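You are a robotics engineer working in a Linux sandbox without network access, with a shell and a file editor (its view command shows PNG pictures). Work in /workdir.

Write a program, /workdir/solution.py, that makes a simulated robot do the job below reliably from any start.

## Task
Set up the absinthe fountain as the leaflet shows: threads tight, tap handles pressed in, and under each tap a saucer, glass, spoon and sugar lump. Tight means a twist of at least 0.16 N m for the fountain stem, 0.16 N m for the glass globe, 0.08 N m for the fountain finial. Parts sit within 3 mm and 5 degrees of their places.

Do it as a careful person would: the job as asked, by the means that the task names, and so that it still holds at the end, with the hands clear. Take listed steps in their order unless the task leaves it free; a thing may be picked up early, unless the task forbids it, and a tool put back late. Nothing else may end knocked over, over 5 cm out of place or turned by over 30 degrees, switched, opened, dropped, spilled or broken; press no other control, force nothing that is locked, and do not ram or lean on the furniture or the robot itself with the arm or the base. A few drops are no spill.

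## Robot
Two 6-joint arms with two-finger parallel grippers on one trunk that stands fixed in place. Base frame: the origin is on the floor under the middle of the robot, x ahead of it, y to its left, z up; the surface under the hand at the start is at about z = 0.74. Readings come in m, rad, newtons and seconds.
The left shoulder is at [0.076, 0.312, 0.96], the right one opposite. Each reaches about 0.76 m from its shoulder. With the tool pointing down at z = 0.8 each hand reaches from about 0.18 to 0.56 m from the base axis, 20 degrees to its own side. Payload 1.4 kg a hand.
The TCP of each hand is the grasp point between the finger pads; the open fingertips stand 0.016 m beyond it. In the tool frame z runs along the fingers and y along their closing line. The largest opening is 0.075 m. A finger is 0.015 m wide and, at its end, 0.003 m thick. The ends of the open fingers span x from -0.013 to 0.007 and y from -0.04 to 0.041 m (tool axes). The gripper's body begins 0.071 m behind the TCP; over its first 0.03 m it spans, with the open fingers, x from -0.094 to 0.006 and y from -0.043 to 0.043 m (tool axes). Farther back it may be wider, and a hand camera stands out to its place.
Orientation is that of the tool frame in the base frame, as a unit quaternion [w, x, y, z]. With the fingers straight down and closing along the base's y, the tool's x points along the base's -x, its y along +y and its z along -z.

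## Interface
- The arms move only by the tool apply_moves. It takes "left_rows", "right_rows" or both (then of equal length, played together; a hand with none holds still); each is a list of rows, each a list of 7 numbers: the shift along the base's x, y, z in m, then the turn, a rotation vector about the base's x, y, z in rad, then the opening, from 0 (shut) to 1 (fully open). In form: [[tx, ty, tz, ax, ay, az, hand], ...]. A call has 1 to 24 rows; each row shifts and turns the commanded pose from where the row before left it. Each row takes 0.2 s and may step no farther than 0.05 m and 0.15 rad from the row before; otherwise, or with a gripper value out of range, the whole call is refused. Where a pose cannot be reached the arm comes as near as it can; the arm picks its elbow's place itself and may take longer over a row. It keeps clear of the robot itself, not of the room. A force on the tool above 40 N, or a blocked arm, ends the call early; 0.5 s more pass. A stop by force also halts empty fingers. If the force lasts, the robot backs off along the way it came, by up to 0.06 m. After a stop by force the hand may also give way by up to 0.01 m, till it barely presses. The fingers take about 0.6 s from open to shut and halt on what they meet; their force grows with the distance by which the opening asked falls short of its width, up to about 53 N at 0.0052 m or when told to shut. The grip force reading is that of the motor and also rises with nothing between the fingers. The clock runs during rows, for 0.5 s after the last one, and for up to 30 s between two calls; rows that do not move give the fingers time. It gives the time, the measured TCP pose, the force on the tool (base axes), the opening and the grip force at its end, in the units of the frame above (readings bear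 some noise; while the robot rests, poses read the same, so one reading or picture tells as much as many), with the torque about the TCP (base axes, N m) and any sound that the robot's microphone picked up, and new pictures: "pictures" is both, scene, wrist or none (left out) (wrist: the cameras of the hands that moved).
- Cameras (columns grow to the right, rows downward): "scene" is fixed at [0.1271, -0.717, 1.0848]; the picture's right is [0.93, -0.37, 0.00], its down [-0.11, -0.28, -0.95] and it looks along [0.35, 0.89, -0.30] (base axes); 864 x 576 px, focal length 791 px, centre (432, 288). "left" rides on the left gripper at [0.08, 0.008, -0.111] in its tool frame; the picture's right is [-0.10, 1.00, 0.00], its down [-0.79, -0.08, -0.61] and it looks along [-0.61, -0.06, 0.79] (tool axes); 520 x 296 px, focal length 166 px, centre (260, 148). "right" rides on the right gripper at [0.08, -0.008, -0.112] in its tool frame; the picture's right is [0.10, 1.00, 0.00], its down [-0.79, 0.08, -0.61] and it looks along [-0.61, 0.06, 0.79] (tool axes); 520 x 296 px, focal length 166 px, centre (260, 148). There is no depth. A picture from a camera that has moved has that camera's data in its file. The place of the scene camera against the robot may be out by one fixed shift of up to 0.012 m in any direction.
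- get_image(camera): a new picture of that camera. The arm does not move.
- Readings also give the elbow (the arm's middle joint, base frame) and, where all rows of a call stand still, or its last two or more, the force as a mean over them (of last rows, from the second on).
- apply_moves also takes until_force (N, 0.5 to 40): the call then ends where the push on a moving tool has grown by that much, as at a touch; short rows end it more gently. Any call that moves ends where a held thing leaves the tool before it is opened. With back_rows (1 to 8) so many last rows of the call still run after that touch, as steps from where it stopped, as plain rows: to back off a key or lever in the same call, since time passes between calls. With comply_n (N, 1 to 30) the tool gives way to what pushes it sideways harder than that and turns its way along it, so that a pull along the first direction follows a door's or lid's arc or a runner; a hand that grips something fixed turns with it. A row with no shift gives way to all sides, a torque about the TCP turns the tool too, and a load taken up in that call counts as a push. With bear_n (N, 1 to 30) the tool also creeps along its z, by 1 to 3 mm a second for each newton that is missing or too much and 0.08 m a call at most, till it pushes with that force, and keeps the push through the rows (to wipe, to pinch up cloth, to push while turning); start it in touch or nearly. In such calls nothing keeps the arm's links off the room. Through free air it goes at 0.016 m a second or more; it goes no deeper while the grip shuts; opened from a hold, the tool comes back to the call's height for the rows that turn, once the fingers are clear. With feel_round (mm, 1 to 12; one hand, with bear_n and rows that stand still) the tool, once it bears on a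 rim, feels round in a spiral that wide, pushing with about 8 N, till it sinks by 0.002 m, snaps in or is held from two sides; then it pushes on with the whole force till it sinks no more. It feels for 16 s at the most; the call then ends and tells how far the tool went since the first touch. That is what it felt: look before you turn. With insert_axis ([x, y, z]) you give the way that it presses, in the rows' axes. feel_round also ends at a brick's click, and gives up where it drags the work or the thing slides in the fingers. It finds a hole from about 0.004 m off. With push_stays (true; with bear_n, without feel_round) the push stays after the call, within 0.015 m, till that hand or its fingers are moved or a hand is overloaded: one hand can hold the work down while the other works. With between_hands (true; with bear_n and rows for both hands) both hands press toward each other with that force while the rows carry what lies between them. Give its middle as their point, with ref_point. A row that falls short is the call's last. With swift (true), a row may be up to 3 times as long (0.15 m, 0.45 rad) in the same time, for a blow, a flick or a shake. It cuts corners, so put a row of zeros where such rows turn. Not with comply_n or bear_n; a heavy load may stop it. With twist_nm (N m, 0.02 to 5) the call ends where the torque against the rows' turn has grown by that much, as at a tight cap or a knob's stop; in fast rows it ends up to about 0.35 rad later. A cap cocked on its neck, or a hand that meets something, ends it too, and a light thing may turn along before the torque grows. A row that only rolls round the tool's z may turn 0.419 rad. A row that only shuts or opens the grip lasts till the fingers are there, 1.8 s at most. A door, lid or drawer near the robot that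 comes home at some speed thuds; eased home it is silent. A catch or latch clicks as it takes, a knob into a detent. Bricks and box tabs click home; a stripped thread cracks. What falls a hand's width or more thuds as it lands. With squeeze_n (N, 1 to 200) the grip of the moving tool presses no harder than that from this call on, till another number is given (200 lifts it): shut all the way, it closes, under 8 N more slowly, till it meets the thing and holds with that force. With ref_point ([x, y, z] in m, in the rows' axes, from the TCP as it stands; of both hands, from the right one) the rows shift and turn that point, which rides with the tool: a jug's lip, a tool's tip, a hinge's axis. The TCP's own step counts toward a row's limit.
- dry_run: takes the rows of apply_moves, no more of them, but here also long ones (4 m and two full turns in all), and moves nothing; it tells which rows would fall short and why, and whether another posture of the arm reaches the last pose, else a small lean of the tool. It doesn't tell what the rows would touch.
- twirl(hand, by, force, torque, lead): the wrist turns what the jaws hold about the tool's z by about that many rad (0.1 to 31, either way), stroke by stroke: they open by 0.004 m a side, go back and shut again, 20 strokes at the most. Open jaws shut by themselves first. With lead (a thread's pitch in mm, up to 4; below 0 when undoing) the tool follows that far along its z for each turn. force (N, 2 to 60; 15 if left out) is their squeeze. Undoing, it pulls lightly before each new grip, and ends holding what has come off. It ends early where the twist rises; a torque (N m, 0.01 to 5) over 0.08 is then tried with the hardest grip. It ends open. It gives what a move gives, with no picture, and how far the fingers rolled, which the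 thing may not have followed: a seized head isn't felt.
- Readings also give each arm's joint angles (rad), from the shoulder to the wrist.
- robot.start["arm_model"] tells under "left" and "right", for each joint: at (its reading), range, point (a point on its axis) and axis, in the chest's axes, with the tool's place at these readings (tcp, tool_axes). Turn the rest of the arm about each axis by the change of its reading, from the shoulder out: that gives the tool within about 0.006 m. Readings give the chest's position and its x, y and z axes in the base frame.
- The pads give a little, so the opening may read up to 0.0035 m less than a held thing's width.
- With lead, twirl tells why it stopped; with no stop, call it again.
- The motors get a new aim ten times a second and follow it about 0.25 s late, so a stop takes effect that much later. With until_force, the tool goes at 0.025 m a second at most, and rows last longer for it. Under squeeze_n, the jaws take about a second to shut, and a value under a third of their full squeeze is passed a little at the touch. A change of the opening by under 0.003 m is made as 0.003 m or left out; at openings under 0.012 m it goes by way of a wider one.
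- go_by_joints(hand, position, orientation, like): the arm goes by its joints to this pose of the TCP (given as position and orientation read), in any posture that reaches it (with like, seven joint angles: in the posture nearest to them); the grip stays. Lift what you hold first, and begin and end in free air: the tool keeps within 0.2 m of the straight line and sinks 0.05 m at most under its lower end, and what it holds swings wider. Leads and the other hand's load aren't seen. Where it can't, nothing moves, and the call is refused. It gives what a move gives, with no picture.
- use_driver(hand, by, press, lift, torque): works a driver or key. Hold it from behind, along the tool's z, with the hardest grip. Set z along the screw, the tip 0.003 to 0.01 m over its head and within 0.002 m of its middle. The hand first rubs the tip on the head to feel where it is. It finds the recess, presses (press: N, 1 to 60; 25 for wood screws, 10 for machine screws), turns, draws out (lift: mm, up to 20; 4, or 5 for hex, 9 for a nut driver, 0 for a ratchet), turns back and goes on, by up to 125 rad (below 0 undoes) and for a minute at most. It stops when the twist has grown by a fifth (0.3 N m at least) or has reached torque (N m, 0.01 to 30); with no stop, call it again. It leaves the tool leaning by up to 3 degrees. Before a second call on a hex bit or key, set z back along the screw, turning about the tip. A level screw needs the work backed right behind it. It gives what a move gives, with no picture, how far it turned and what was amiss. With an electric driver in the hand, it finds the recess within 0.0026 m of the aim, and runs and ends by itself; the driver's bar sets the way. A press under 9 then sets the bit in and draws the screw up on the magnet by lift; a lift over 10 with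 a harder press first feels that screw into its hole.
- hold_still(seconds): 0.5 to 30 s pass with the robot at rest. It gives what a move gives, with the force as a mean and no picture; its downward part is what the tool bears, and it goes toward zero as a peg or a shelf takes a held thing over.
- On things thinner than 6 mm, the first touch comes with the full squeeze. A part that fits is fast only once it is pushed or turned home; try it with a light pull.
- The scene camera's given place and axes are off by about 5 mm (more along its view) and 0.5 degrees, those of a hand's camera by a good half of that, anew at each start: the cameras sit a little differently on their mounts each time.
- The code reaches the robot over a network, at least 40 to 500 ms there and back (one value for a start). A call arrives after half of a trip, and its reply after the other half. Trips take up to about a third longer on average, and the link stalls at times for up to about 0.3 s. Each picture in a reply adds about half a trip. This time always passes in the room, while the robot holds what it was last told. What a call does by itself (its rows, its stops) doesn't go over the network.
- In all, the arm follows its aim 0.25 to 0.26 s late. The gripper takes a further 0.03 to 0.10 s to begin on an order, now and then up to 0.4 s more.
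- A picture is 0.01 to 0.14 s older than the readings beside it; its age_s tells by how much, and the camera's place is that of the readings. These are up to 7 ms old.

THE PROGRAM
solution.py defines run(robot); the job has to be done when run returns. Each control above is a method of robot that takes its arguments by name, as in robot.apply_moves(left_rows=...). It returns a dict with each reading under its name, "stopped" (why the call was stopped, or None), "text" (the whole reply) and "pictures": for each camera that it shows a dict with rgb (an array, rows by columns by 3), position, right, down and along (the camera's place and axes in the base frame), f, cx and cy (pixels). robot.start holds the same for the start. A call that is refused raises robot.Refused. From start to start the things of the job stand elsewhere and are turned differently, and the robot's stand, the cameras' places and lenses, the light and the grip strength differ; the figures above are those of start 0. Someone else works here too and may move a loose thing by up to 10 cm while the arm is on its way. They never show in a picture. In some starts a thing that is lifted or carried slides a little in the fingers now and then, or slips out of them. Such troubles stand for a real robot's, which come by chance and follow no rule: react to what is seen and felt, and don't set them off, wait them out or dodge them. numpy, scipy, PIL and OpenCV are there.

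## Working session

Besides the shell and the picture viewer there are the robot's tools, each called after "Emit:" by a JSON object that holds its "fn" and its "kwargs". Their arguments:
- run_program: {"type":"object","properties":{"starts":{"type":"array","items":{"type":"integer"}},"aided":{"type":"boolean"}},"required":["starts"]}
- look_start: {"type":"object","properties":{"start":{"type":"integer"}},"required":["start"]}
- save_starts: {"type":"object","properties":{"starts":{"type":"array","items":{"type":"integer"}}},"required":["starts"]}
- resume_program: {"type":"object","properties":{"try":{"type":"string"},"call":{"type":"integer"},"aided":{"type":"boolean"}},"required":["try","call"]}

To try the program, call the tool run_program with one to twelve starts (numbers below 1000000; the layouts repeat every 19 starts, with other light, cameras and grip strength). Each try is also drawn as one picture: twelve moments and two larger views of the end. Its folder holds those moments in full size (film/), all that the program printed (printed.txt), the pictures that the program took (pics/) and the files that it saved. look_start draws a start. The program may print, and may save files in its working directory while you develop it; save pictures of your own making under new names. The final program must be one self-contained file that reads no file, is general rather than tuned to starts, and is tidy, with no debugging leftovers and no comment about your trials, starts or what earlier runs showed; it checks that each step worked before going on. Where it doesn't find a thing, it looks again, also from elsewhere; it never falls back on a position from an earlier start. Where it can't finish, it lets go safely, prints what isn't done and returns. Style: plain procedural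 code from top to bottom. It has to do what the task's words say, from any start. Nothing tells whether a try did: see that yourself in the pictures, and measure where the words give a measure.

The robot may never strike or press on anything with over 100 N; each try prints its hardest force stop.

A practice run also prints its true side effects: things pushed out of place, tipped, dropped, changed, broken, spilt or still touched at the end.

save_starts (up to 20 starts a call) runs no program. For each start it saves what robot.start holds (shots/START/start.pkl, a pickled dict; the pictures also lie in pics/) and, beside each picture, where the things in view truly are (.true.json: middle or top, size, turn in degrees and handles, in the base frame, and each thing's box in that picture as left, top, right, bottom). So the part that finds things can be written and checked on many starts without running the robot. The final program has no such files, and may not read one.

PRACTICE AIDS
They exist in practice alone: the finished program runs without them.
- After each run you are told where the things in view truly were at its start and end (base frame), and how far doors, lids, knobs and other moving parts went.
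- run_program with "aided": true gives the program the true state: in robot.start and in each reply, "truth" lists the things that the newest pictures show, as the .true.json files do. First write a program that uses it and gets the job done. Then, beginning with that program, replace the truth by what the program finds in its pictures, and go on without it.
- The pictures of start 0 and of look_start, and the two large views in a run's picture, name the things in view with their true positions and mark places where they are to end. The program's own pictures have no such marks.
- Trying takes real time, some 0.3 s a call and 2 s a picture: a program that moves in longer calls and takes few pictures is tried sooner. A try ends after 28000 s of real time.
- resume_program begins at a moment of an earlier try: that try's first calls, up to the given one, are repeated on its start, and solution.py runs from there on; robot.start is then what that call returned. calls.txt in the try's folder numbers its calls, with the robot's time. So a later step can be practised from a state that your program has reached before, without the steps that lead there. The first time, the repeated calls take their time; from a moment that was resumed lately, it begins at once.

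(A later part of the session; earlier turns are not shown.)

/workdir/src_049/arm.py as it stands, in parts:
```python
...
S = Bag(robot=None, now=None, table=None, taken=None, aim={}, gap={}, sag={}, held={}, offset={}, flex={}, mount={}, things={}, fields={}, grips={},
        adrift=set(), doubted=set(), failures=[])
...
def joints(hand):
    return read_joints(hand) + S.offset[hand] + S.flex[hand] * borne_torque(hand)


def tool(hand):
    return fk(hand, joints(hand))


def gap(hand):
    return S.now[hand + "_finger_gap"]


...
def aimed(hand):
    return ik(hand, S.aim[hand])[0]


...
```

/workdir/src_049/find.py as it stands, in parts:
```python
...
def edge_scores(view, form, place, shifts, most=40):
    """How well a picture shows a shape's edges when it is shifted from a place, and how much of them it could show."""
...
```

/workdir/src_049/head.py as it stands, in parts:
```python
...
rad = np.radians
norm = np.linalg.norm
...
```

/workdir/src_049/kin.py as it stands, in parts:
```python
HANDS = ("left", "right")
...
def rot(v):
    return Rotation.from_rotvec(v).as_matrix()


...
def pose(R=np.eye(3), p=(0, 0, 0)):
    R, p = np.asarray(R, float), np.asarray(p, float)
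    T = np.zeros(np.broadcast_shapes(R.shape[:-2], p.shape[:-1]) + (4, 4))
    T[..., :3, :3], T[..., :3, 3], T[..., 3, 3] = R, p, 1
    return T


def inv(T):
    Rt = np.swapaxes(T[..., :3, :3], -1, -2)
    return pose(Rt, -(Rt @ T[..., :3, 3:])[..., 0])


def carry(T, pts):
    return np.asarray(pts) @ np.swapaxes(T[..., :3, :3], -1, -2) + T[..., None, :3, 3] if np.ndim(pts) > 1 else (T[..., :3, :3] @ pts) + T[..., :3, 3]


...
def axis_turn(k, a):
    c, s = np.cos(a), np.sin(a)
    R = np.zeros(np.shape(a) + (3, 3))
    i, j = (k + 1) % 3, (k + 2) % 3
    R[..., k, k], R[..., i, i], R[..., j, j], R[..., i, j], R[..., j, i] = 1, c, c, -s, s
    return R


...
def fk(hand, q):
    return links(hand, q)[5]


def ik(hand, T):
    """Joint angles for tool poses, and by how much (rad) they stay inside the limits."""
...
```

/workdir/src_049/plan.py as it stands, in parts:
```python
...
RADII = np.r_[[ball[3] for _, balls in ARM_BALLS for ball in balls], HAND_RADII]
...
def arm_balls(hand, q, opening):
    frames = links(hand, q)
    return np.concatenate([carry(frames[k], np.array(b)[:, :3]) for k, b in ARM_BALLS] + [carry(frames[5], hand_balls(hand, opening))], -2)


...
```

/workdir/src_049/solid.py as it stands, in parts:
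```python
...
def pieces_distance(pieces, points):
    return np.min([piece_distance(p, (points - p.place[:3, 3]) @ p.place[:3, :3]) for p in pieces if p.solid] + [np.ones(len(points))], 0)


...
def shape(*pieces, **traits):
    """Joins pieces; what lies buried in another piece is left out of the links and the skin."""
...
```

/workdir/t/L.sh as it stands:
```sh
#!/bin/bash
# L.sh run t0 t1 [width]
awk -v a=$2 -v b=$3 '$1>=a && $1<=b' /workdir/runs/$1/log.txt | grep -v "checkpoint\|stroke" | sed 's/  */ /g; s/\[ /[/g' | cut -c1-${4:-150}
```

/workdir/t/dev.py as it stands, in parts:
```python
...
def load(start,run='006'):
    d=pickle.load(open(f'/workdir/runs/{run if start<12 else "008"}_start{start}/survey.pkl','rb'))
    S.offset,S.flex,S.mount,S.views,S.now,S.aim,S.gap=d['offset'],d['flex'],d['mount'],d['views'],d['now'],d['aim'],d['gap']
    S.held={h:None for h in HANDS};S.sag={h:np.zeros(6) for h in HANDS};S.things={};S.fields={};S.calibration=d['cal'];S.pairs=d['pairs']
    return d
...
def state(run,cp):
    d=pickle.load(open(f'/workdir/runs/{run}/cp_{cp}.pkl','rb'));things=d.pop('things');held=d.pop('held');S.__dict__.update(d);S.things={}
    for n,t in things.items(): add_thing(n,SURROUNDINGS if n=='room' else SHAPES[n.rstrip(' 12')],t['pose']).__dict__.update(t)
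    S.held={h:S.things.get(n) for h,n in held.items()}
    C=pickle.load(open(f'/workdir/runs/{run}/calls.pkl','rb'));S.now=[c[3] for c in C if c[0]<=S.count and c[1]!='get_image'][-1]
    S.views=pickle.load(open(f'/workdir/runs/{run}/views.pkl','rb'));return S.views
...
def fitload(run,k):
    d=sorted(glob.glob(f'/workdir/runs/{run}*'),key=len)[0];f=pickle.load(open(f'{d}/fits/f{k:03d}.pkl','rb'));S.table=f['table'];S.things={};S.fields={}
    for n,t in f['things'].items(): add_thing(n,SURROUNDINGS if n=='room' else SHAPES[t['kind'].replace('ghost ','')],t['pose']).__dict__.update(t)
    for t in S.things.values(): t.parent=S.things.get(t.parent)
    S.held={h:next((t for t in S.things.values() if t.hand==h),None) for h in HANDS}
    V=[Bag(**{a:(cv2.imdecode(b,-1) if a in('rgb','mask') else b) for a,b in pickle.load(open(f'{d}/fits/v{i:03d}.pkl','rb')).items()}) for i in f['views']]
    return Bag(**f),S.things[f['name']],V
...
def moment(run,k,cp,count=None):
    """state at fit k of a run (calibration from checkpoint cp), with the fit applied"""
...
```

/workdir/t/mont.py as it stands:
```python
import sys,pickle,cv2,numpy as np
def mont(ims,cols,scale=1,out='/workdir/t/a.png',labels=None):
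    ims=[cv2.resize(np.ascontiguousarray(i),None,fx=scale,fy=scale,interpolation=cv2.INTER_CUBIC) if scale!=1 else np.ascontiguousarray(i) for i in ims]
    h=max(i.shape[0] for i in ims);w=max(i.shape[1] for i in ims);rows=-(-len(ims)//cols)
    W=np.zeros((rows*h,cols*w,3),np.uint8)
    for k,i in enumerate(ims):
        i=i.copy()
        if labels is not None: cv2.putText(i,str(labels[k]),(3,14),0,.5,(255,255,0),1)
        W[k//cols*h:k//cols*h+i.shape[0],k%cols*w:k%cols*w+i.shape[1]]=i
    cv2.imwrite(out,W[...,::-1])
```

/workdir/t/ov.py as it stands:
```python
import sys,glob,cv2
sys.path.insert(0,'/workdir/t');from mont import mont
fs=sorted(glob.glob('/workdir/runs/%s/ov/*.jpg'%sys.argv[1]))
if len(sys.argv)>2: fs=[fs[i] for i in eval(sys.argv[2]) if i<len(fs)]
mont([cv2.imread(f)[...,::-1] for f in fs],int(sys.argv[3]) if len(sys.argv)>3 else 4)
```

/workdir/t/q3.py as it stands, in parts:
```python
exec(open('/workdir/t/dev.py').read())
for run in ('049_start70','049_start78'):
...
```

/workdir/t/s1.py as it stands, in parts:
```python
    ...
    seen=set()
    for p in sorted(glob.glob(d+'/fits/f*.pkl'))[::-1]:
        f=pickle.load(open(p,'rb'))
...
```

```bash
cd /workdir; cat > t/q4.py <<'E'
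exec(open('/workdir/t/dev.py').read())
run=sys.argv[1];t0,t1=map(float,sys.argv[2:4]);d=f'/workdir/runs/{run}'
seen=set()
for f in sorted(glob.glob(d+'/fits/f*.pkl')):
    k=int(f[-7:-4]);ids=pickle.load(open(f,'rb'))['views']
    if not set(ids)-seen: continue
    F,th,V=fitload(run,k)
    for i,v in zip(ids,V):
        if i in seen: continue
        seen.add(i)
        if not t0<v.time<t1: continue
        bar=S.things['bar'];nom=bar.parent.pose@bar.seat
        A=np.arange(-20,21,1.0);form=shape(*bar.shape.pieces)
        sc=np.array([edge_scores(v,bar.shape,nom@pose(axis_turn(2,rad(a))),np.zeros((1,3)),150)[:,0] for a in A])
        if sc[:,1].max()<4000: continue
        s=sc[:,0]/(sc[:,1]+1000)
        print('%5.0f'%v.time,k,F.what,F.name,v.hand,'best %3.0f %.2f  at0 %.2f'%(A[s.argmax()],s.max(),s[20]),'dist %.2f'%norm(v.pose[:3,3]-nom[:3,3]))
E
timeout 300 python3 t/q4.py 049_start72 2200 5330 | awk '$8>0.25 || $7>0.25 || $9>0.25' | head -90
```

```text
 2214 150 hold handle 2 right best   0 0.21  at0 0.21 dist 0.23
 2214 150 hold handle 2 left best  -2 0.31  at0 0.29 dist 0.15
 2220 155 hold handle 2 right best   1 0.22  at0 0.21 dist 0.23
 2231 155 hold handle 2 right best  -2 0.28  at0 0.25 dist 0.26
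 2231 155 hold handle 2 left best  -1 0.32  at0 0.30 dist 0.15
 2268 160 inspect handle 2 left best   0 0.36  at0 0.36 dist 0.18
 2269 160 inspect handle 2 right best  -2 0.26  at0 0.23 dist 0.26
 2329 168 hold guard left best  -1 0.39  at0 0.38 dist 0.21
 2354 170 place guard left best   1 0.35  at0 0.35 dist 0.26
 2358 171 place guard left best   1 0.35  at0 0.33 dist 0.27
 2362 172 place guard left best  11 0.10  at0 0.00 dist 0.26
 2370 173 hold guard left best   0 0.32  at0 0.32 dist 0.24
 2390 174 hold guard right best   0 0.19  at0 0.19 dist 0.37
 2398 179 hold guard right best  -1 0.19  at0 0.18 dist 0.37
 2406 179 hold guard right best  -1 0.17  at0 0.16 dist 0.23
 2439 184 hold guard right best   8 0.18  at0 0.13 dist 0.24
 2447 184 hold guard right best  -5 0.21  at0 0.15 dist 0.24
 2447 184 hold guard left best  17 0.06  at0 0.00 dist 0.22
 2462 189 inspect guard right best  -5 0.20  at0 0.15 dist 0.24
 2469 193 inspect guard left best  -1 0.29  at0 0.26 dist 0.21
 2476 193 inspect guard left best -11 0.15  at0 0.08 dist 0.23
 2486 193 inspect guard left best   9 0.15  at0 0.08 dist 0.23
 2560 206 hold finial right best  -4 0.26  at0 0.25 dist 0.58
 3348 241 hold lid right best  -1 0.16  at0 0.14 dist 0.30
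 3363 246 hold lid right best  -1 0.16  at0 0.16 dist 0.30
 3373 246 hold lid right best  -1 0.26  at0 0.25 dist 0.36
 3398 251 inspect lid right best  -2 0.27  at0 0.24 dist 0.36
 3504 266 hold saucer 1 right best  -2 0.24  at0 0.17 dist 0.48
 3515 271 hold saucer 1 right best  -2 0.20  at0 0.10 dist 0.48
 3556 276 inspect saucer 1 left best   4 0.00  at0 0.00 dist 0.30
 3558 276 inspect saucer 1 right best -10 0.17  at0 0.03 dist 0.48
 3618 284 hold saucer 2 right best  -1 0.27  at0 0.25 dist 0.29
 3618 284 hold saucer 2 left best  -8 0.05  at0 -0.02 dist 0.26
 3636 289 hold saucer 2 right best   0 0.28  at0 0.28 dist 0.29
 3636 289 hold saucer 2 left best -18 0.00  at0 0.00 dist 0.26
 3678 294 inspect saucer 2 left best   1 0.30  at0 0.26 dist 0.28
 3680 294 inspect saucer 2 right best   0 0.27  at0 0.27 dist 0.29
 3744 302 hold glass 1 right best  -1 0.27  at0 0.25 dist 0.42
 3744 302 hold glass 1 left best   1 0.33  at0 0.29 dist 0.25
 3757 307 hold glass 1 right best  -1 0.25  at0 0.24 dist 0.42
 3757 307 hold glass 1 left best   1 0.33  at0 0.30 dist 0.25
 3776 312 hold glass 1 right best  -6 0.26  at0 0.25 dist 0.34
 3783 312 hold glass 1 right best  -9 0.08  at0 0.03 dist 0.36
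 3783 312 hold glass 1 left best   0 0.36  at0 0.36 dist 0.26
 3800 317 inspect glass 1 left best   0 0.34  at0 0.34 dist 0.29
 3802 317 inspect glass 1 right best -16 0.14  at0 0.13 dist 0.36
 3810 321 inspect glass 1 left best  -2 0.29  at0 0.29 dist 0.21
 3821 321 inspect glass 1 left best  11 0.22  at0 0.00 dist 0.26
 3888 329 hold glass 2 right best   0 0.35  at0 0.35 dist 0.27
 3888 329 hold glass 2 left best  -1 0.29  at0 0.28 dist 0.24
 3896 334 hold glass 2 right best   0 0.34  at0 0.34 dist 0.27
 3896 334 hold glass 2 left best   0 0.26  at0 0.26 dist 0.25
 3916 339 hold glass 2 right best   1 0.34  at0 0.27 dist 0.30
 3921 339 hold glass 2 right best  -2 0.34  at0 0.30 dist 0.28
 3921 339 hold glass 2 left best  -1 0.30  at0 0.28 dist 0.26
 3943 344 inspect glass 2 left best   0 0.35  at0 0.35 dist 0.29
 3945 344 inspect glass 2 right best  -2 0.32  at0 0.31 dist 0.28
 3954 348 inspect glass 2 left best  -1 0.25  at0 0.25 dist 0.25
 4010 354 hold glass 2 left best   1 0.22  at0 0.02 dist 0.15
 4024 356 hold glass 2 right best -11 0.29  at0 0.12 dist 0.31
 4024 356 hold glass 2 left best  -4 0.14  at0 0.11 dist 0.13
 4048 358 hold glass 2 right best -13 0.28  at0 0.13 dist 0.31
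 4048 358 hold glass 2 left best -11 0.28  at0 0.05 dist 0.17
 4064 363 hold glass 2 right best -12 0.30  at0 0.12 dist 0.31
 4089 364 hold glass 2 right best -15 0.31  at0 0.03 dist 0.24
 4089 364 hold glass 2 left best -11 0.23  at0 0.05 dist 0.17
 4099 369 hold glass 2 right best -14 0.31  at0 0.04 dist 0.24
 4123 374 hold glass 2 right best -13 0.36  at0 0.08 dist 0.28
 4167 383 inspect glass 2 left best -13 0.26  at0 0.03 dist 0.26
 4177 383 inspect glass 2 left best -14 0.27  at0 0.00 dist 0.12
 4193 387 place glass 2 left best -15 0.38  at0 0.15 dist 0.27
 4198 388 place glass 2 left best -16 0.36  at0 0.08 dist 0.26
 4202 389 place glass 2 left best -15 0.24  at0 0.08 dist 0.24
 4210 390 hold glass 2 left best -17 0.24  at0 0.08 dist 0.22
 4223 391 hold glass 2 right best -14 0.22  at0 0.04 dist 0.28
 4223 391 hold glass 2 left best -15 0.18  at0 0.06 dist 0.21
 4240 396 hold glass 2 right best -14 0.22  at0 0.04 dist 0.28
 4240 396 hold glass 2 left best -18 0.16  at0 0.07 dist 0.22
 4258 401 hold glass 2 right best -14 0.26  at0 0.13 dist 0.31
 4262 401 hold glass 2 right best -14 0.35  at0 0.04 dist 0.30
 4262 401 hold glass 2 left best  -2 0.10  at0 0.10 dist 0.23
 4277 406 inspect glass 2 left best -15 0.37  at0 0.08 dist 0.24
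 4279 406 inspect glass 2 right best -13 0.35  at0 -0.00 dist 0.30
 4285 410 inspect glass 2 left best -14 0.25  at0 0.07 dist 0.21
 4319 414 place glass 2 left best -17 0.35  at0 0.17 dist 0.27
 4323 415 place glass 2 left best -15 0.36  at0 0.07 dist 0.26
 4331 416 place glass 2 left best -15 0.31  at0 0.08 dist 0.24
 4342 417 hold glass 2 left best -16 0.28  at0 0.08 dist 0.22
 4356 419 hold glass 2 right best -14 0.26  at0 0.08 dist 0.24
 4356 419 hold glass 2 left best -15 0.27  at0 0.08 dist 0.21
```

```bash
cd /workdir; bash t/L.sh 049_start72 3880 4070 170 | head -60; python3 t/ov.py 049_start72 "[339,340,344,345,348,352,353,354,355,356,357,358]" 4
```

```text
 3888 [329] hold glass 2 d[0.2 0. -2.3] r[-0. 0.6 0.2] sup [63 41] [125 149]
 3888 [330] align glass 2 d[0.3 0. -0.6] r[-0. -0. 0.] sup [64 41] [124 148]
 3888 [332] align saucer 2 d[-0.4 0.4 0.6] r[0.1 -0. 0. ] sup [33 0] [200 0]
 3896 [334] hold glass 2 d[-0.1 -0.2 1.4] r[0. -1. -0.2] sup [43 44] [128 148]
 3896 [335] align glass 2 d[0.4 -0.2 0.5] r[0. -0.6 -0.1] sup [48 47] [126 144]
 3896 [337] align saucer 2 d[0.4 1.3 0.3] r[0. 0. 0.] sup [29 30] [199 58]
 3921 [339] hold glass 2 d[-0.5 0.1 -0.2] r[-0. 0.5 0.1] sup [45 57 37] [83 99 151]
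 3921 [340] align glass 2 d[0.3 0.1 0.1] r[-0. 0.1 0.1] sup [43 55 35] [82 92 145]
 3921 [342] align saucer 2 d[-1. -1.9 -1. ] r[-0.2 0.1 0. ] sup [33 29 47] [120 168 166]
 3936 hover [-0.2 -0.2 2.9] F[0. 0.2 -1.1] M[0.01, -0.01, -0.04] gap 66.6 grip 34
 3945 [344] inspect glass 2 d[1.6 -0.2 0.6] r[-0.6 -2.2 0. ] sup [50 55] [158 112]
 3945 [346] inspect saucer 2 d[0.4 0.4 -0.1] r[-0. 0.1 0. ] sup [44 23] [185 167]
 3945 off [-1.3 0.8 0.7] 2.4 deg
 3971 [348] inspect glass 2 d[-0.6 -0.1 1.1] r[-0.7 -0.9 0. ] sup [43 49 50 39 26] [158 118 158 185 214]
 3971 [350] inspect saucer 2 d[1. 0.1 0.2] r[0. 0.1 0. ] sup [44 24 50 41 40] [189 160 189 170 211]
 3971 off [-2.6 1.2 0.9] 1.2 deg
 3971 TROUBLE the glass 2 sits off its place
 3971 ===== glass 2 left c1.9 at [0. 0. 86.5] w62/75 p43/44 to [434.8 438.3 756.3] final
 3988 [352] place glass 2 d[0.6 -0.7 0.6] r[0.1 0.3 -0.2] sup [38] [237]
 3994 [353] place glass 2 d[-0.4 0.4 0.5] r[0.1 0.2 -0.1] sup [40 21] [234 234]
 4006 shut, expected 62.0 F[-0.2 -0.3 0.3] M[0.07, 0.02, -0.01] gap 60.1 grip 34
 4010 [354] hold glass 2 d[0.5 -0.3 1.3] r[0.1 1.2 0.1] sup [28] [237]
 4010 [355] hold again glass 2 d[1.9 0.1 0.7] r[-0. 1.4 -0. ] sup [40] [123]
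 4024 [356] hold glass 2 d[1.5 0.7 3.2] r[-0.2 1.3 -0.1] sup [24 7] [113 188]
 4024 [357] hold again glass 2 d[2.2 -1.2 0.1] r[0.1 0.9 0.4] sup [62 4] [82 194]
 4024 TROUBLE the glass 2 moved in the fingers
 4048 [358] hold glass 2 d[3.4 -0.4 0.2] r[-0. -0.1 0.1] sup [61 10] [112 243]
 4048 [359] align glass 2 d[3.1 0.6 0.5] r[-0.2 0.3 -0.4] sup [71 16] [114 243]
 4048 [361] align saucer 2 d[-1.9 1.2 -0.1] r[0. 0. 0.] sup [24 21] [116 77]
 4064 [363] hold glass 2 d[1.8 0.3 -2. ] r[-0. -0.8 -0.1] sup [41 20] [117 242]
 4069 TROUBLE the glass 2 moved in the fingers
```

View /workdir/t/a.png

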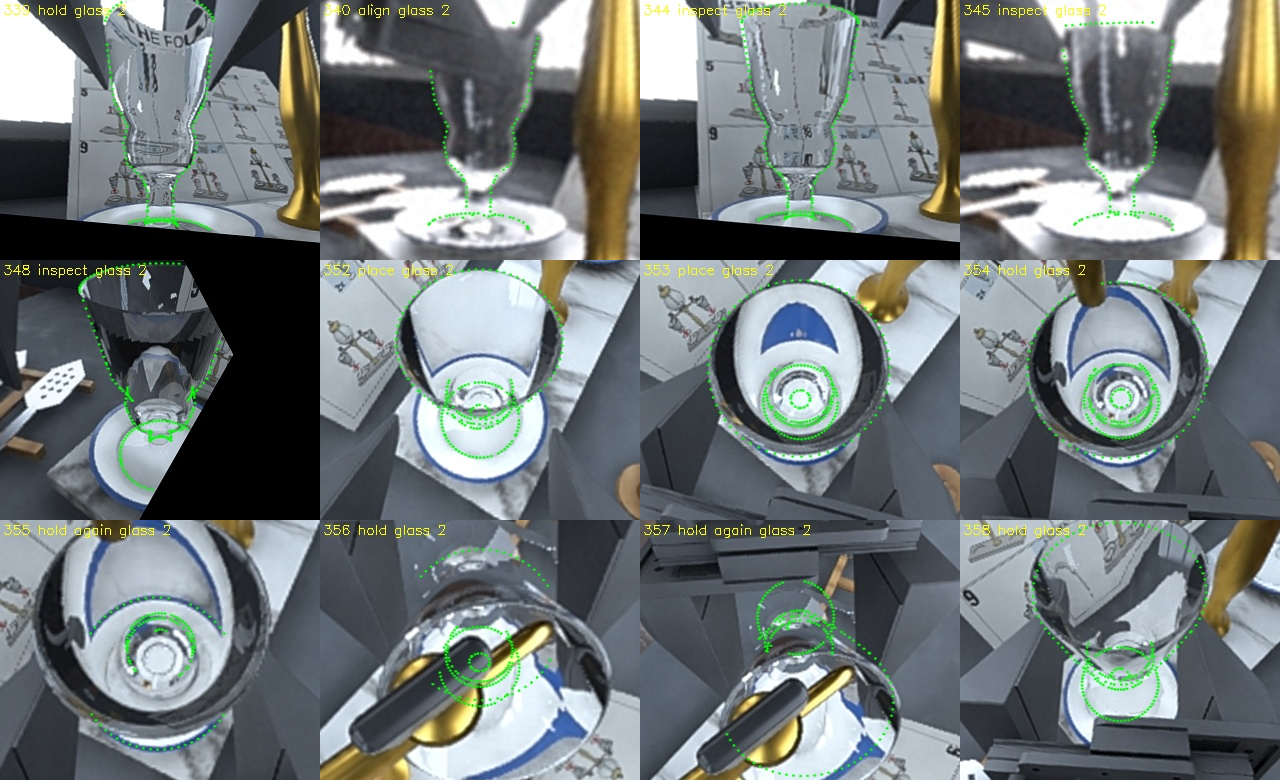

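```bash
cd /workdir; sed -n 1,135p src/plan.py; cat > t/q5.py <<'E'
exec(open('/workdir/t/dev.py').read())
run='049_start72'
f,th,V=moment(run,354,'glass1')
C=pickle.load(open(f'/workdir/runs/{run}/calls.pkl','rb'))
for c in C:
    if c[1]!='get_image' and 3985<c[3]['clock']<4050:
        S.now=c[3];S.aim=c[4]
        out=[]
        for h in HANDS:
            B=arm_balls(h,joints(h),gap(h))
            for n in ('handle 2','bar'):
                t=S.things[n];d=pieces_distance(t.shape.pieces,carry(inv(t.pose),B.reshape(-1,3)))-RADII
                k=d.argmin();out.append('%s %s %.0f@%s'%(h[0],n[0],d.min()*1000,(carry(inv(tool(h)),B.reshape(-1,3)[k])*1000).round() if d.min()<.03 else ''))
        print(c[0],'%.0f'%c[3]['clock'],[k for k in c[2] if 'rows' in k],out,np.round(S.now['left_force'],1))
E
python3 t/q5.py
```

```text
FINGER_LAYERS = [(14.5, -9, 3), (10.5, -12, 4), (6, -16, 5), (0.5, -21, 6.5), (-6, -27, 8.5), (-14, -35, 11),
                 (-24, -44, 14), (-36, -58, 18), (-50, -90, 24), (-62, -94, 24)]
FINGER_BALLS = np.array([(x, thick / 2, z, thick / 2) for z, back, thick in FINGER_LAYERS
                         for x in np.linspace(6 - thick / 2, back + thick / 2, 5 if z > -45 else 7)]) / 1000
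PALM_BALLS = np.array([(x, y, -82, 17) for x in (-9, -32, -56, -79) for y in (-32, -11, 11, 32)]
                      + [(-44, 0, z, 35) for z in (-110, -135, -160)] + [(-82, 0, -105, 19)]
                      + [(x, 0, -120, 10) for x in (-4, 10, 24, 38, 52, 66)]) / 1000
ARM_BALLS = [(1, [(0, 0, z, 0.045) for z in (0.08, 0.14, 0.2)] + [(0, 0, UPPER, 0.065)]),
             (2, [(0, 0, FORE_Z, 0.055)] + [(x, 0, FORE_Z, 0.043) for x in (0.05, 0.1, 0.15, 0.2)] + [(FORE_X, 0, FORE_Z, 0.047)]),
             (3, [(0.035, 0, 0.02, 0.044), (WRIST, 0, 0.058, 0.047), (WRIST, 0, 0.005, 0.046)])]
ARM_COUNT = sum(len(balls) for _, balls in ARM_BALLS)
HAND_RADII = np.r_[FINGER_BALLS[:, 3], FINGER_BALLS[:, 3], PALM_BALLS[:, 3], 0.02]
RADII = np.r_[[ball[3] for _, balls in ARM_BALLS for ball in balls], HAND_RADII]
JOINT_REACH = np.array([0.55, 0.6, 0.45, 0.28, 0.2, 0.13])


def hand_balls(hand, opening):
    """The middles of balls that fill the gripper and its camera, in the tool frame."""
    finger = FINGER_BALLS[:, :3] + np.multiply.outer(opening, EY / 2)[..., None, :]
    body = np.r_[PALM_BALLS[:, :3], [(0.0885, 0.008 * SIDE[hand], -0.1225)]]
    return np.concatenate([finger, finger * (1, -1, 1), np.broadcast_to(body, finger.shape[:-2] + body.shape)], -2)


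def arm_balls(hand, q, opening):
    frames = links(hand, q)
    return np.concatenate([carry(frames[k], np.array(b)[:, :3]) for k, b in ARM_BALLS] + [carry(frames[5], hand_balls(hand, opening))], -2)


def other(hand):
    return HANDS[hand == "left"]


def world_pose(thing):
    return thing.pose if thing.hand is None else tool(thing.hand) @ thing.in_hand


def room_for(points, radii, skip=(), cap=0.03):
    """Least distance from each row of balls to the things in the room."""
    flat, sizes = points.reshape(-1, 3), np.broadcast_to(radii, points.shape[:-1]).ravel()
    least = np.full(len(flat), cap)
    low, high = flat.T - sizes - cap, flat.T + sizes + cap
    lowest, highest = low.min(1), high.max(1)
    for name, thing in S.things.items():
        if name in skip or thing.absent:
            continue
        place = world_pose(thing) if S.held.get(thing.hand) is thing else thing.pose
        corners = carry(place, thing.shape.corners)
        a, b = corners.min(0), corners.max(0)
        if (a < highest).all() and (b > lowest).all():
            near = np.nonzero((low[2] < b[2]) & (high[1] > a[1]) & (low[1] < b[1]) & (high[0] > a[0]) & (low[0] < b[0]) & (high[2] > a[2]))[0]
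            local = (flat[near] - place[:3, 3]) @ place[:3, :3]
            least[near] = np.minimum(least[near], pieces_distance(thing.shape.pieces, local) - sizes[near])
    return least.reshape(points.shape[:-1]).min(-1)


def room_between(points, radii, others):
    """Least distance from each row of balls to the balls of the other arm."""
    flat = points.reshape(-1, 3)
    least = np.full(len(flat), np.inf)
    near = np.nonzero(((flat > others.min(0) - 0.15) & (flat < others.max(0) + 0.15)).all(1))[0]
    for some in np.array_split(near, len(near) // 8000 + 1):
        square = (flat[some] ** 2).sum(1) + (others ** 2).sum(1)[:, None] - 2 * others @ flat[some].T
        least[some] = (np.sqrt(np.maximum(square, 0)) - RADII[:, None]).min(0)
    return (least.reshape(points.shape[:-1]) - radii).min(-1)


def trunk_room(hand, points):
    """Least distance from each row of an arm's balls to the robot's trunk and its own shoulder."""
    x, y, z = np.moveaxis(points[:, ARM_COUNT - 3:], -1, 0)
    low = ramp(z, 0.93, 0.9)
    trunk = 0.09 + 0.055 * low + (0.035 - 0.02 * low) * ramp(np.abs(y), 0.2, 0.12) * ramp(z, 1.25, 1.15)
    body = np.minimum(np.hypot(x - 0.06, y - 0.3 * SIDE[hand]) - 0.05, x - trunk)
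    elbow = np.maximum(points[:, 3, 0] - 0.145, np.abs(points[:, 3, 1]) - 0.09)
    return np.minimum((body - RADII[ARM_COUNT - 3:]).min(1), elbow)


def clearance(hand, q, opening=None, skip=(), load="skin", partner=True):
    """Room left round an arm and what it holds, for each row of true joint angles."""
    q, held = np.atleast_2d(q), S.held[hand]
    points = arm_balls(hand, q, max(S.gap[hand], gap(hand)) if opening is None else opening)
    skip = tuple(skip) + ((held.name,) if held else ())
    result = np.minimum(room_for(points, RADII, skip), trunk_room(hand, points))
    cargo = carry(fk(hand, q) @ held.in_hand, getattr(held.shape, load)) if held and load else None
    if cargo is not None:
        result = np.minimum(result, np.minimum(room_for(cargo, 0.0, skip), cargo[..., 0].min(1) - 0.14))
    if partner:
        others = arm_balls(other(hand), joints(other(hand)), gap(other(hand)))
        result = np.minimum(result, room_between(points, RADII, others))
        if cargo is not None:
            result = np.minimum(result, room_between(cargo[:, ::2], 0.002, others))
    return result


def within_limits(q):
    return np.minimum(q - Q_LOW, Q_HIGH - q).min(-1) - 0.03


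def laden_room(hand, q, form, places, lag=MAX_LAG):
    """The room that is left when a load makes the arm sag: an arm too far off its command counts as blocked."""
    told = told_joints(hand, q, weight_torque(hand, q, form, places))
    return np.minimum(within_limits(told), 12 * (lag - norm(fk(hand, told)[..., :3, 3] - fk(hand, q)[..., :3, 3], axis=-1)))


def solve(hand, T, lag=MAX_LAG):
    """True joint angles for true tool poses, with the room that the limits leave (below 0: out of reach)."""
    q, inside = ik(hand, T)
    stretch = np.where(inside < np.minimum(q - Q_LOW, Q_HIGH - q).min(-1), inside, 1.0)
    room = np.minimum(within_limits(q - S.offset[hand]), np.minimum(stretch, q[..., 2] - LEAST_BEND))
    held = S.held[hand]
    return q, np.minimum(room, laden_room(hand, q, held.shape, T @ held.in_hand, lag)) if held else room


def between(a, b, step=0.012):
    return np.linspace(a, b, int(np.abs(b - a) @ JOINT_REACH / step) + 2)


def detours(hand, nodes, start, goal, count=40):
    """Joint angles to try on a way round: some near the nodes of a search, some with the arm drawn in or up."""
    T = fk(hand, nodes[np.int32(len(nodes) * np.sqrt(rng.uniform(size=count)))])
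    reach, sway, lift, back = rng.choice([0.0, 0.4, 1.0, 2.0], (4, count, 1))
    shifts = (0.012 + 0.025 * reach) * rng.normal(size=(count, 3)) + 0.035 * lift * EZ - 0.035 * back * T[:, :3, 2]
    near = pose(rot(0.13 * sway * rng.normal(size=(count, 3))) @ T[:, :3, :3], T[:, :3, 3] + shifts)
    q = start + np.clip(rng.uniform(-0.3, 1.3, (count, 1)), 0, 1) * (goal - start)
    q[:, 1:5] += rng.uniform(0.6, 1.1, (count, 1)) * (rng.uniform((-0.6, 0.7, 0.2, 1.1), (-0.1, 1.9, 1.4, 2.0), (count, 4)) - q[:, 1:5])
    q, room = solve(hand, np.concatenate([near, fk(hand, q + 0.15 * sway * rng.normal(size=q.shape))]))
    return rng.permutation(q[room > 0])


def route(hand, goal, margin, skip, care):
    """A path of joint angles from where the arm is to the goal that keeps clear of everything known, or None.

    Two trees of clear moves are grown from its ends till they meet. Near an end that is tight, and with less care, less than the margin will do.
    """
    ends = np.array([joints(hand), goal])
    tips, tight = fk(hand, ends)[:, :3, 3], np.minimum(clearance(hand, ends, skip=skip, load="sparse") - 0.002, margin * care)
1996 3987 ['left_rows'] ['l h 78@', 'l b 67@', 'r h 749@', 'r b 577@'] [-2.9 -3.9  0.4]
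1997 3988 ['left_rows'] ['l h 74@', 'l b 59@', 'r h 749@', 'r b 577@'] [ 0.1 -0.8  0.9]
1999 3991 ['left_rows'] ['l h 72@', 'l b 58@', 'r h 749@', 'r b 577@'] [0.6 1.3 0.6]
2000 3993 ['left_rows'] ['l h 31@', 'l b 19@[  89.    8. -123.]', 'r h 749@', 'r b 577@'] [ 0.4  0.5 -1. ]
2001 3994 ['left_rows'] ['l h 31@', 'l b 21@[  89.    8. -122.]', 'r h 749@', 'r b 577@'] [-0.6  0.1 -0.2]
2003 3996 ['left_rows'] ['l h 32@', 'l b 23@[  88.    8. -122.]', 'r h 749@', 'r b 577@'] [-0.8 -0.2  0.3]
2004 3998 ['left_rows'] ['l h 32@', 'l b 23@[  89.    8. -123.]', 'r h 749@', 'r b 577@'] [-0.5 -0.5 -0.6]
2005 3999 ['left_rows'] ['l h 32@', 'l b 23@[  88.    8. -122.]', 'r h 749@', 'r b 577@'] [ 0.  -1.3  0.2]
2006 4001 ['left_rows'] ['l h 33@', 'l b 23@[  89.    8. -123.]', 'r h 749@', 'r b 577@'] [ 0.1 -0.6  0.3]
2007 4002 ['left_rows'] ['l h 31@', 'l b 21@[  89.    8. -123.]', 'r h 749@', 'r b 577@'] [-3.1 -2.9  0.3]
2008 4004 ['left_rows'] ['l h 33@', 'l b 23@[  89.    8. -123.]', 'r h 749@', 'r b 577@'] [-2.  -1.8 -0.4]
2009 4006 ['left_rows'] ['l h 33@', 'l b 22@[  89.    8. -122.]', 'r h 749@', 'r b 577@'] [0.7 1.1 0.6]
2010 4008 ['left_rows'] ['l h 36@', 'l b 40@', 'r h 749@', 'r b 577@'] [-0.4  0.9 -2.9]
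2011 4010 ['left_rows'] ['l h 36@', 'l b 38@', 'r h 749@', 'r b 577@'] [-0.7  0.  -2.3]
2013 4015 ['left_rows'] ['l h 19@[ -3.  39. -36.]', 'l b 14@[ -3.  39. -36.]', 'r h 749@', 'r b 577@'] [ 0.8  2.6 -1.6]
2014 4019 ['right_rows'] ['l h 20@[ -3.  39. -36.]', 'l b 14@[ -3.  39. -36.]', 'r h 456@', 'r b 278@'] [ 0.2  0.  -1.9]
2015 4023 ['right_rows'] ['l h 20@[ -3.  39. -36.]', 'l b 14@[ -3.  39. -36.]', 'r h 203@', 'r b 114@'] [ 1.5  0.8 -1.9]
2016 4024 ['right_rows'] ['l h 20@[ -3.  39. -36.]', 'l b 14@[ -3.  39. -36.]', 'r h 206@', 'r b 116@'] [ 0.   1.1 -2.4]
2019 4031 ['right_rows'] ['l h 20@[ -3.  39. -36.]', 'l b 14@[ -3.  39. -36.]', 'r h 456@', 'r b 275@'] [ 0.4  0.7 -1. ]
2020 4035 ['right_rows'] ['l h 20@[ -3.  39. -36.]', 'l b 14@[ -3.  39. -36.]', 'r h 749@', 'r b 576@'] [-0.3 -1.8 -1.4]
2021 4038 ['left_rows'] ['l h 74@', 'l b 56@', 'r h 749@', 'r b 576@'] [ 0.3  2.3 -2.1]
2022 4042 ['right_rows'] ['l h 72@', 'l b 63@', 'r h 502@', 'r b 313@'] [ 0.7 -0.3 -1.7]
2023 4046 ['right_rows'] ['l h 72@', 'l b 63@', 'r h 201@', 'r b 74@'] [-0.6  0.4 -1. ]
2024 4048 ['right_rows'] ['l h 72@', 'l b 63@', 'r h 205@', 'r b 78@'] [ 0.1  0.  -1.5]
```

```bash
cd /workdir; sed -n 135,248p src/plan.py; cat >> t/q5.py <<'E'
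print('----')
for n in (2010,2013):
    i=[k for k,c in enumerate(C) if c[0]==n][0];c=C[i];T=c[4]['left'].copy();rows=c[2]['left_rows']
    prev=[x for x in C[:i] if x[1]!='get_image'][-1];S.now=prev[3];S.aim={h:c[4][h] for h in HANDS};dq=joints('left')-aimed('left')
    for r in rows:
        T=pose(rot(np.array(r[3:6]))@T[:3,:3],T[:3,3]+r[:3]);q=ik('left',T)[0]+dq;B=arm_balls('left',q,.06);out=[]
        for nm in ('handle 2','bar'):
            t=S.things[nm];d=pieces_distance(t.shape.pieces,carry(inv(t.pose),B))-RADII;k=d.argmin();out.append('%s %.0f@%s'%(nm[0],d.min()*1000,(carry(inv(fk('left',q)),B[k])*1000).round()))
        g=S.things['glass 2'];P=carry(fk('left',q)@g.in_hand,g.shape.skin);t=S.things['bar'];out.append('glass-bar %.0f'%(1000*pieces_distance(t.shape.pieces,carry(inv(t.pose),P)).min()))
        print(n,(fk('left',q)[:3,3]*1000).round(),out)
E
python3 t/q5.py | sed -n '/----/,$p'
```

```text
    tips, tight = fk(hand, ends)[:, :3, 3], np.minimum(clearance(hand, ends, skip=skip, load="sparse") - 0.002, margin * care)

    def clear(q):
        away = norm(fk(hand, q)[:, None, :3, 3] - tips, axis=-1) + 0.05 * np.abs(q[:, None] - ends).max(-1)
        return clearance(hand, q, skip=skip, load="sparse") >= np.minimum((tight + 0.13 * care * away).min(1), margin * (1 + care) / 2)

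    def farthest(pairs, step):
        lines = [between(a, b, step) for a, b in pairs]
        fine = np.split(clear(np.concatenate(lines)), np.cumsum([len(line) for line in lines])[:-1])
        return [line[max(np.argmin(np.r_[good, False]) - 1, 0)] for line, good in zip(lines, fine)]

    def free(a, b):
        return all((farthest([(a, b)], step)[0] == b).all() for step in (0.08, 0.012))

    def grow(tree, targets):
        nearest = [min(tree, key=lambda path: np.abs(path[-1] - q) @ JOINT_REACH) for q in targets]
        paths = [path + [q] for path, q in zip(nearest, farthest([(path[-1], q) for path, q in zip(nearest, targets)], 0.013 + margin * care / 2))]
        tree += [path for path in paths if np.abs(path[-1] - path[-2]) @ JOINT_REACH > 0.02]
        return paths

    if free(*ends):
        return ends[1:]
    trees, grazes, least = [[[end]] for end in ends], 0, min(tight.min() - 0.002, clearance(hand, ends, skip=skip).min() - 0.003, 0.003)
    for turn in range(int(12 / care)):
        targets = detours(hand, np.array([path[-1] for path in trees[turn % 2]]), *ends)[:24]
        targets = targets[clear(targets)][:6] if len(targets) else targets
        grown = grow(trees[turn % 2], targets) if len(targets) else []
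        met = [a + b[-2::-1] for a, b in zip(grown, grown and grow(trees[1 - turn % 2], [a[-1] for a in grown])) if (a[-1] == b[-1]).all()]
        for path in sorted(met, key=lambda path: (np.abs(np.diff(path, axis=0)) @ JOINT_REACH).sum()):
            path = path[::-1] if turn % 2 else path
            for k in range(len(path) - 2, 0, -1):
                if free(path[k - 1], path[k + 1]):
                    del path[k]
            if clearance(hand, np.concatenate([between(a, b, 0.006) for a, b in zip(path, path[1:])]), skip=skip).min() > least:
                return np.array(path[1:])
            grazes += 1
            if grazes > 4:
                return None
    return None


def plan_route(hand, goal, margin, skip=()):
    paths = (route(hand, goal, margin, skip, care) for care in (1, 0.5, 0.25, 0.15))
    return next((path for path in paths if path is not None), None)


def go(hand, path, speed=1.0):
    find_aim(hand)
    S.sag[hand] = np.zeros(6)
    stopped = follow(hand, path, speed)
    if hand in S.adrift and not stopped:
        find_aim(hand)
        S.adrift.remove(hand)
        stopped = follow(hand, path[-1], 0.5)
    if stopped and norm(tool(hand)[:3, 3] - fk(hand, path[-1])[:3, 3]) > 0.02:
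        raise Trouble(f"the {hand} arm was held up: {stopped}")


def travel(hand, goal, speed=1.0, margin=0.02, skip=()):
    """Moves by a clear route to true joint angles."""
    find_aim(hand)
    path = plan_route(hand, goal, margin, skip)
    if path is None:
        raise Trouble(f"no clear way for the {hand} arm")
    go(hand, path, speed)


def shifted(T, shifts):
    return pose(T[:3, :3], T[:3, 3] + shifts)


def way_out(hand, T, opening, loaded=False, skip=()):
    """The best short straight way by which the tool gets clear from a tight place, or what it holds gets to where it can rise.

    It gives the shifts along that way and a cost, or None.
    """
    back = -T[:3, 2]
    ways = [unit(back + k * up()) * length for k in (0, 0.5, 1.5, 50) for length in (0.03, 0.055)]
    ways += [unit(back + k * T[:3, 0]) * 0.04 for k in (-0.7, 0.7)]
    if loaded:
        ways = ways[2:8] + [length * (axis_turn(2, a) @ unit((1, 0, rise))) for a in np.arange(18) * np.pi / 9
                            for rise, length in ((0.08, 0.07), (0.15, 0.13), (0.4, 0.1), (1, 0.06))]
    shifts = np.array(ways)[:, None] * np.array([0.06, 0.15, 0.3, 0.45, 0.6, 0.8, 1])[:, None] + loaded * 0.002 * up()
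    first = clearance(hand, solve(hand, T)[0], opening, skip, partner=False)[0]
    q, reach = solve(hand, shifted(T, shifts), np.linspace(MAX_LIFT_LAG, MAX_LAG, 7))
    for some in np.split(np.arange(len(ways)), [6] if loaded else []):
        some = some[reach[some].min(1) > 0]
        some = some[clearance(hand, q[some, -1], opening, skip, partner=False) > 0.006] if len(some) else some
        if len(some) and loaded:
            cargo = carry(shifted(T, shifts[some, -1:] + np.outer((0.02, 0.04, 0.07), up())) @ S.held[hand].in_hand, S.held[hand].shape.skin[::2])
            some = some[room_for(cargo, 0.0, (*skip, S.held[hand].name)).min(1) > 0.004]
        if len(some):
            room = clearance(hand, q[some].reshape(-1, 6), opening, skip, partner=False).reshape(len(some), -1)
            cost = 60 * (0.02 - np.minimum(room[:, -1], 0.02)) + 100 * (0.008 - np.minimum(room, 0.008)).mean(1) + 3 * norm(shifts[some, -1], axis=1)
            cost[room.min(1) < min(first - 0.001, 0.002)] = np.inf
            if cost.min() < (1.0 if loaded and some[0] < 6 else np.inf):
                return Bag(shifts=shifts[some[cost.argmin()]], cost=cost.min())
    return None


def add_thing(name, form, place):
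    S.things[name] = Bag(name=name, kind=name.rstrip(" 12"), shape=form, pose=place, hand=None, in_hand=None, grip=None, since=0.0,
                         parent=None, seat=None, lost=False, absent=False, done=False, fast=False, sought=False, amiss=False, misses=0, faults=0,
                         turned=0.0, home=None, onward=[], off=np.zeros(3), lead=np.zeros(3))
    return S.things[name]


def hand_mask(view):
    """Where the hand hides the room in its own camera's picture."""
    mask = np.zeros(view.rgb.shape[:2], np.uint8)
    pixels, depth = project(view, carry(view.tool, hand_balls(view.hand, view.gap)[:-7]))
    for (u, v), d, r in zip(pixels, depth, HAND_RADII):
        cv2.circle(mask, (int(u), int(v)), int((r + 0.002) / d * view.f * 1.1), 1, -1)
    return mask
----
2010 [433. 441. 856.] ['h 35@[  88.    8. -122.]', 'b 27@[  88.    8. -122.]', 'glass-bar 68']
2010 [434. 441. 863.] ['h 36@[  89.    8. -123.]', 'b 31@[  89.    8. -123.]', 'glass-bar 62']
2010 [435. 440. 871.] ['h 38@[  88.    8. -122.]', 'b 37@[  88.    8. -122.]', 'glass-bar 54']
2010 [435. 440. 878.] ['h 39@[  89.    8. -123.]', 'b 42@[  89.    8. -123.]', 'glass-bar 47']
2010 [435. 440. 885.] ['h 41@[  88.    8. -122.]', 'b 47@[  88.    8. -122.]', 'glass-bar 42']
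2010 [435. 440. 888.] ['h 42@[  89.    8. -123.]', 'b 49@[  89.    8. -123.]', 'glass-bar 39']
2013 [432. 441. 884.] ['h 36@[  89.    8. -123.]', 'b 45@[  89.    8. -123.]', 'glass-bar 42']
2013 [432. 444. 904.] ['h 42@[  88.    8. -122.]', 'b 40@[ -1. -37. -24.]', 'glass-bar 27']
2013 [432. 446. 929.] ['h 54@[  1.  36. -14.]', 'b 28@[  2. -34.  -6.]', 'glass-bar 10']
2013 [430. 448. 954.] ['h 41@[ 4. 32.  6.]', 'b 22@[  4. -33.   6.]', 'glass-bar -2']
2013 [427. 449. 979.] ['h 33@[ 5. 31. 15.]', 'b 21@[  5. -32.  14.]', 'glass-bar -2']
2013 [433. 445. 969.] ['h 28@[ 4. 32. 11.]', 'b 22@[ 4. 31. 15.]', 'glass-bar -3']
2013 [440. 440. 955.] ['h 26@[ 2. 34. -6.]', 'b 19@[ 3. 33.  0.]', 'glass-bar -2']
2013 [447. 435. 940.] ['h 23@[ -1.  37. -24.]', 'b 17@[  1.  35. -14.]', 'glass-bar 3']
2013 [452. 431. 928.] ['h 21@[ -3.  39. -36.]', 'b 15@[ -3.  39. -36.]', 'glass-bar 3']
2013 [454. 429. 922.] ['h 20@[ -6.  42. -50.]', 'b 13@[ -3.  39. -36.]', 'glass-bar 1']
```

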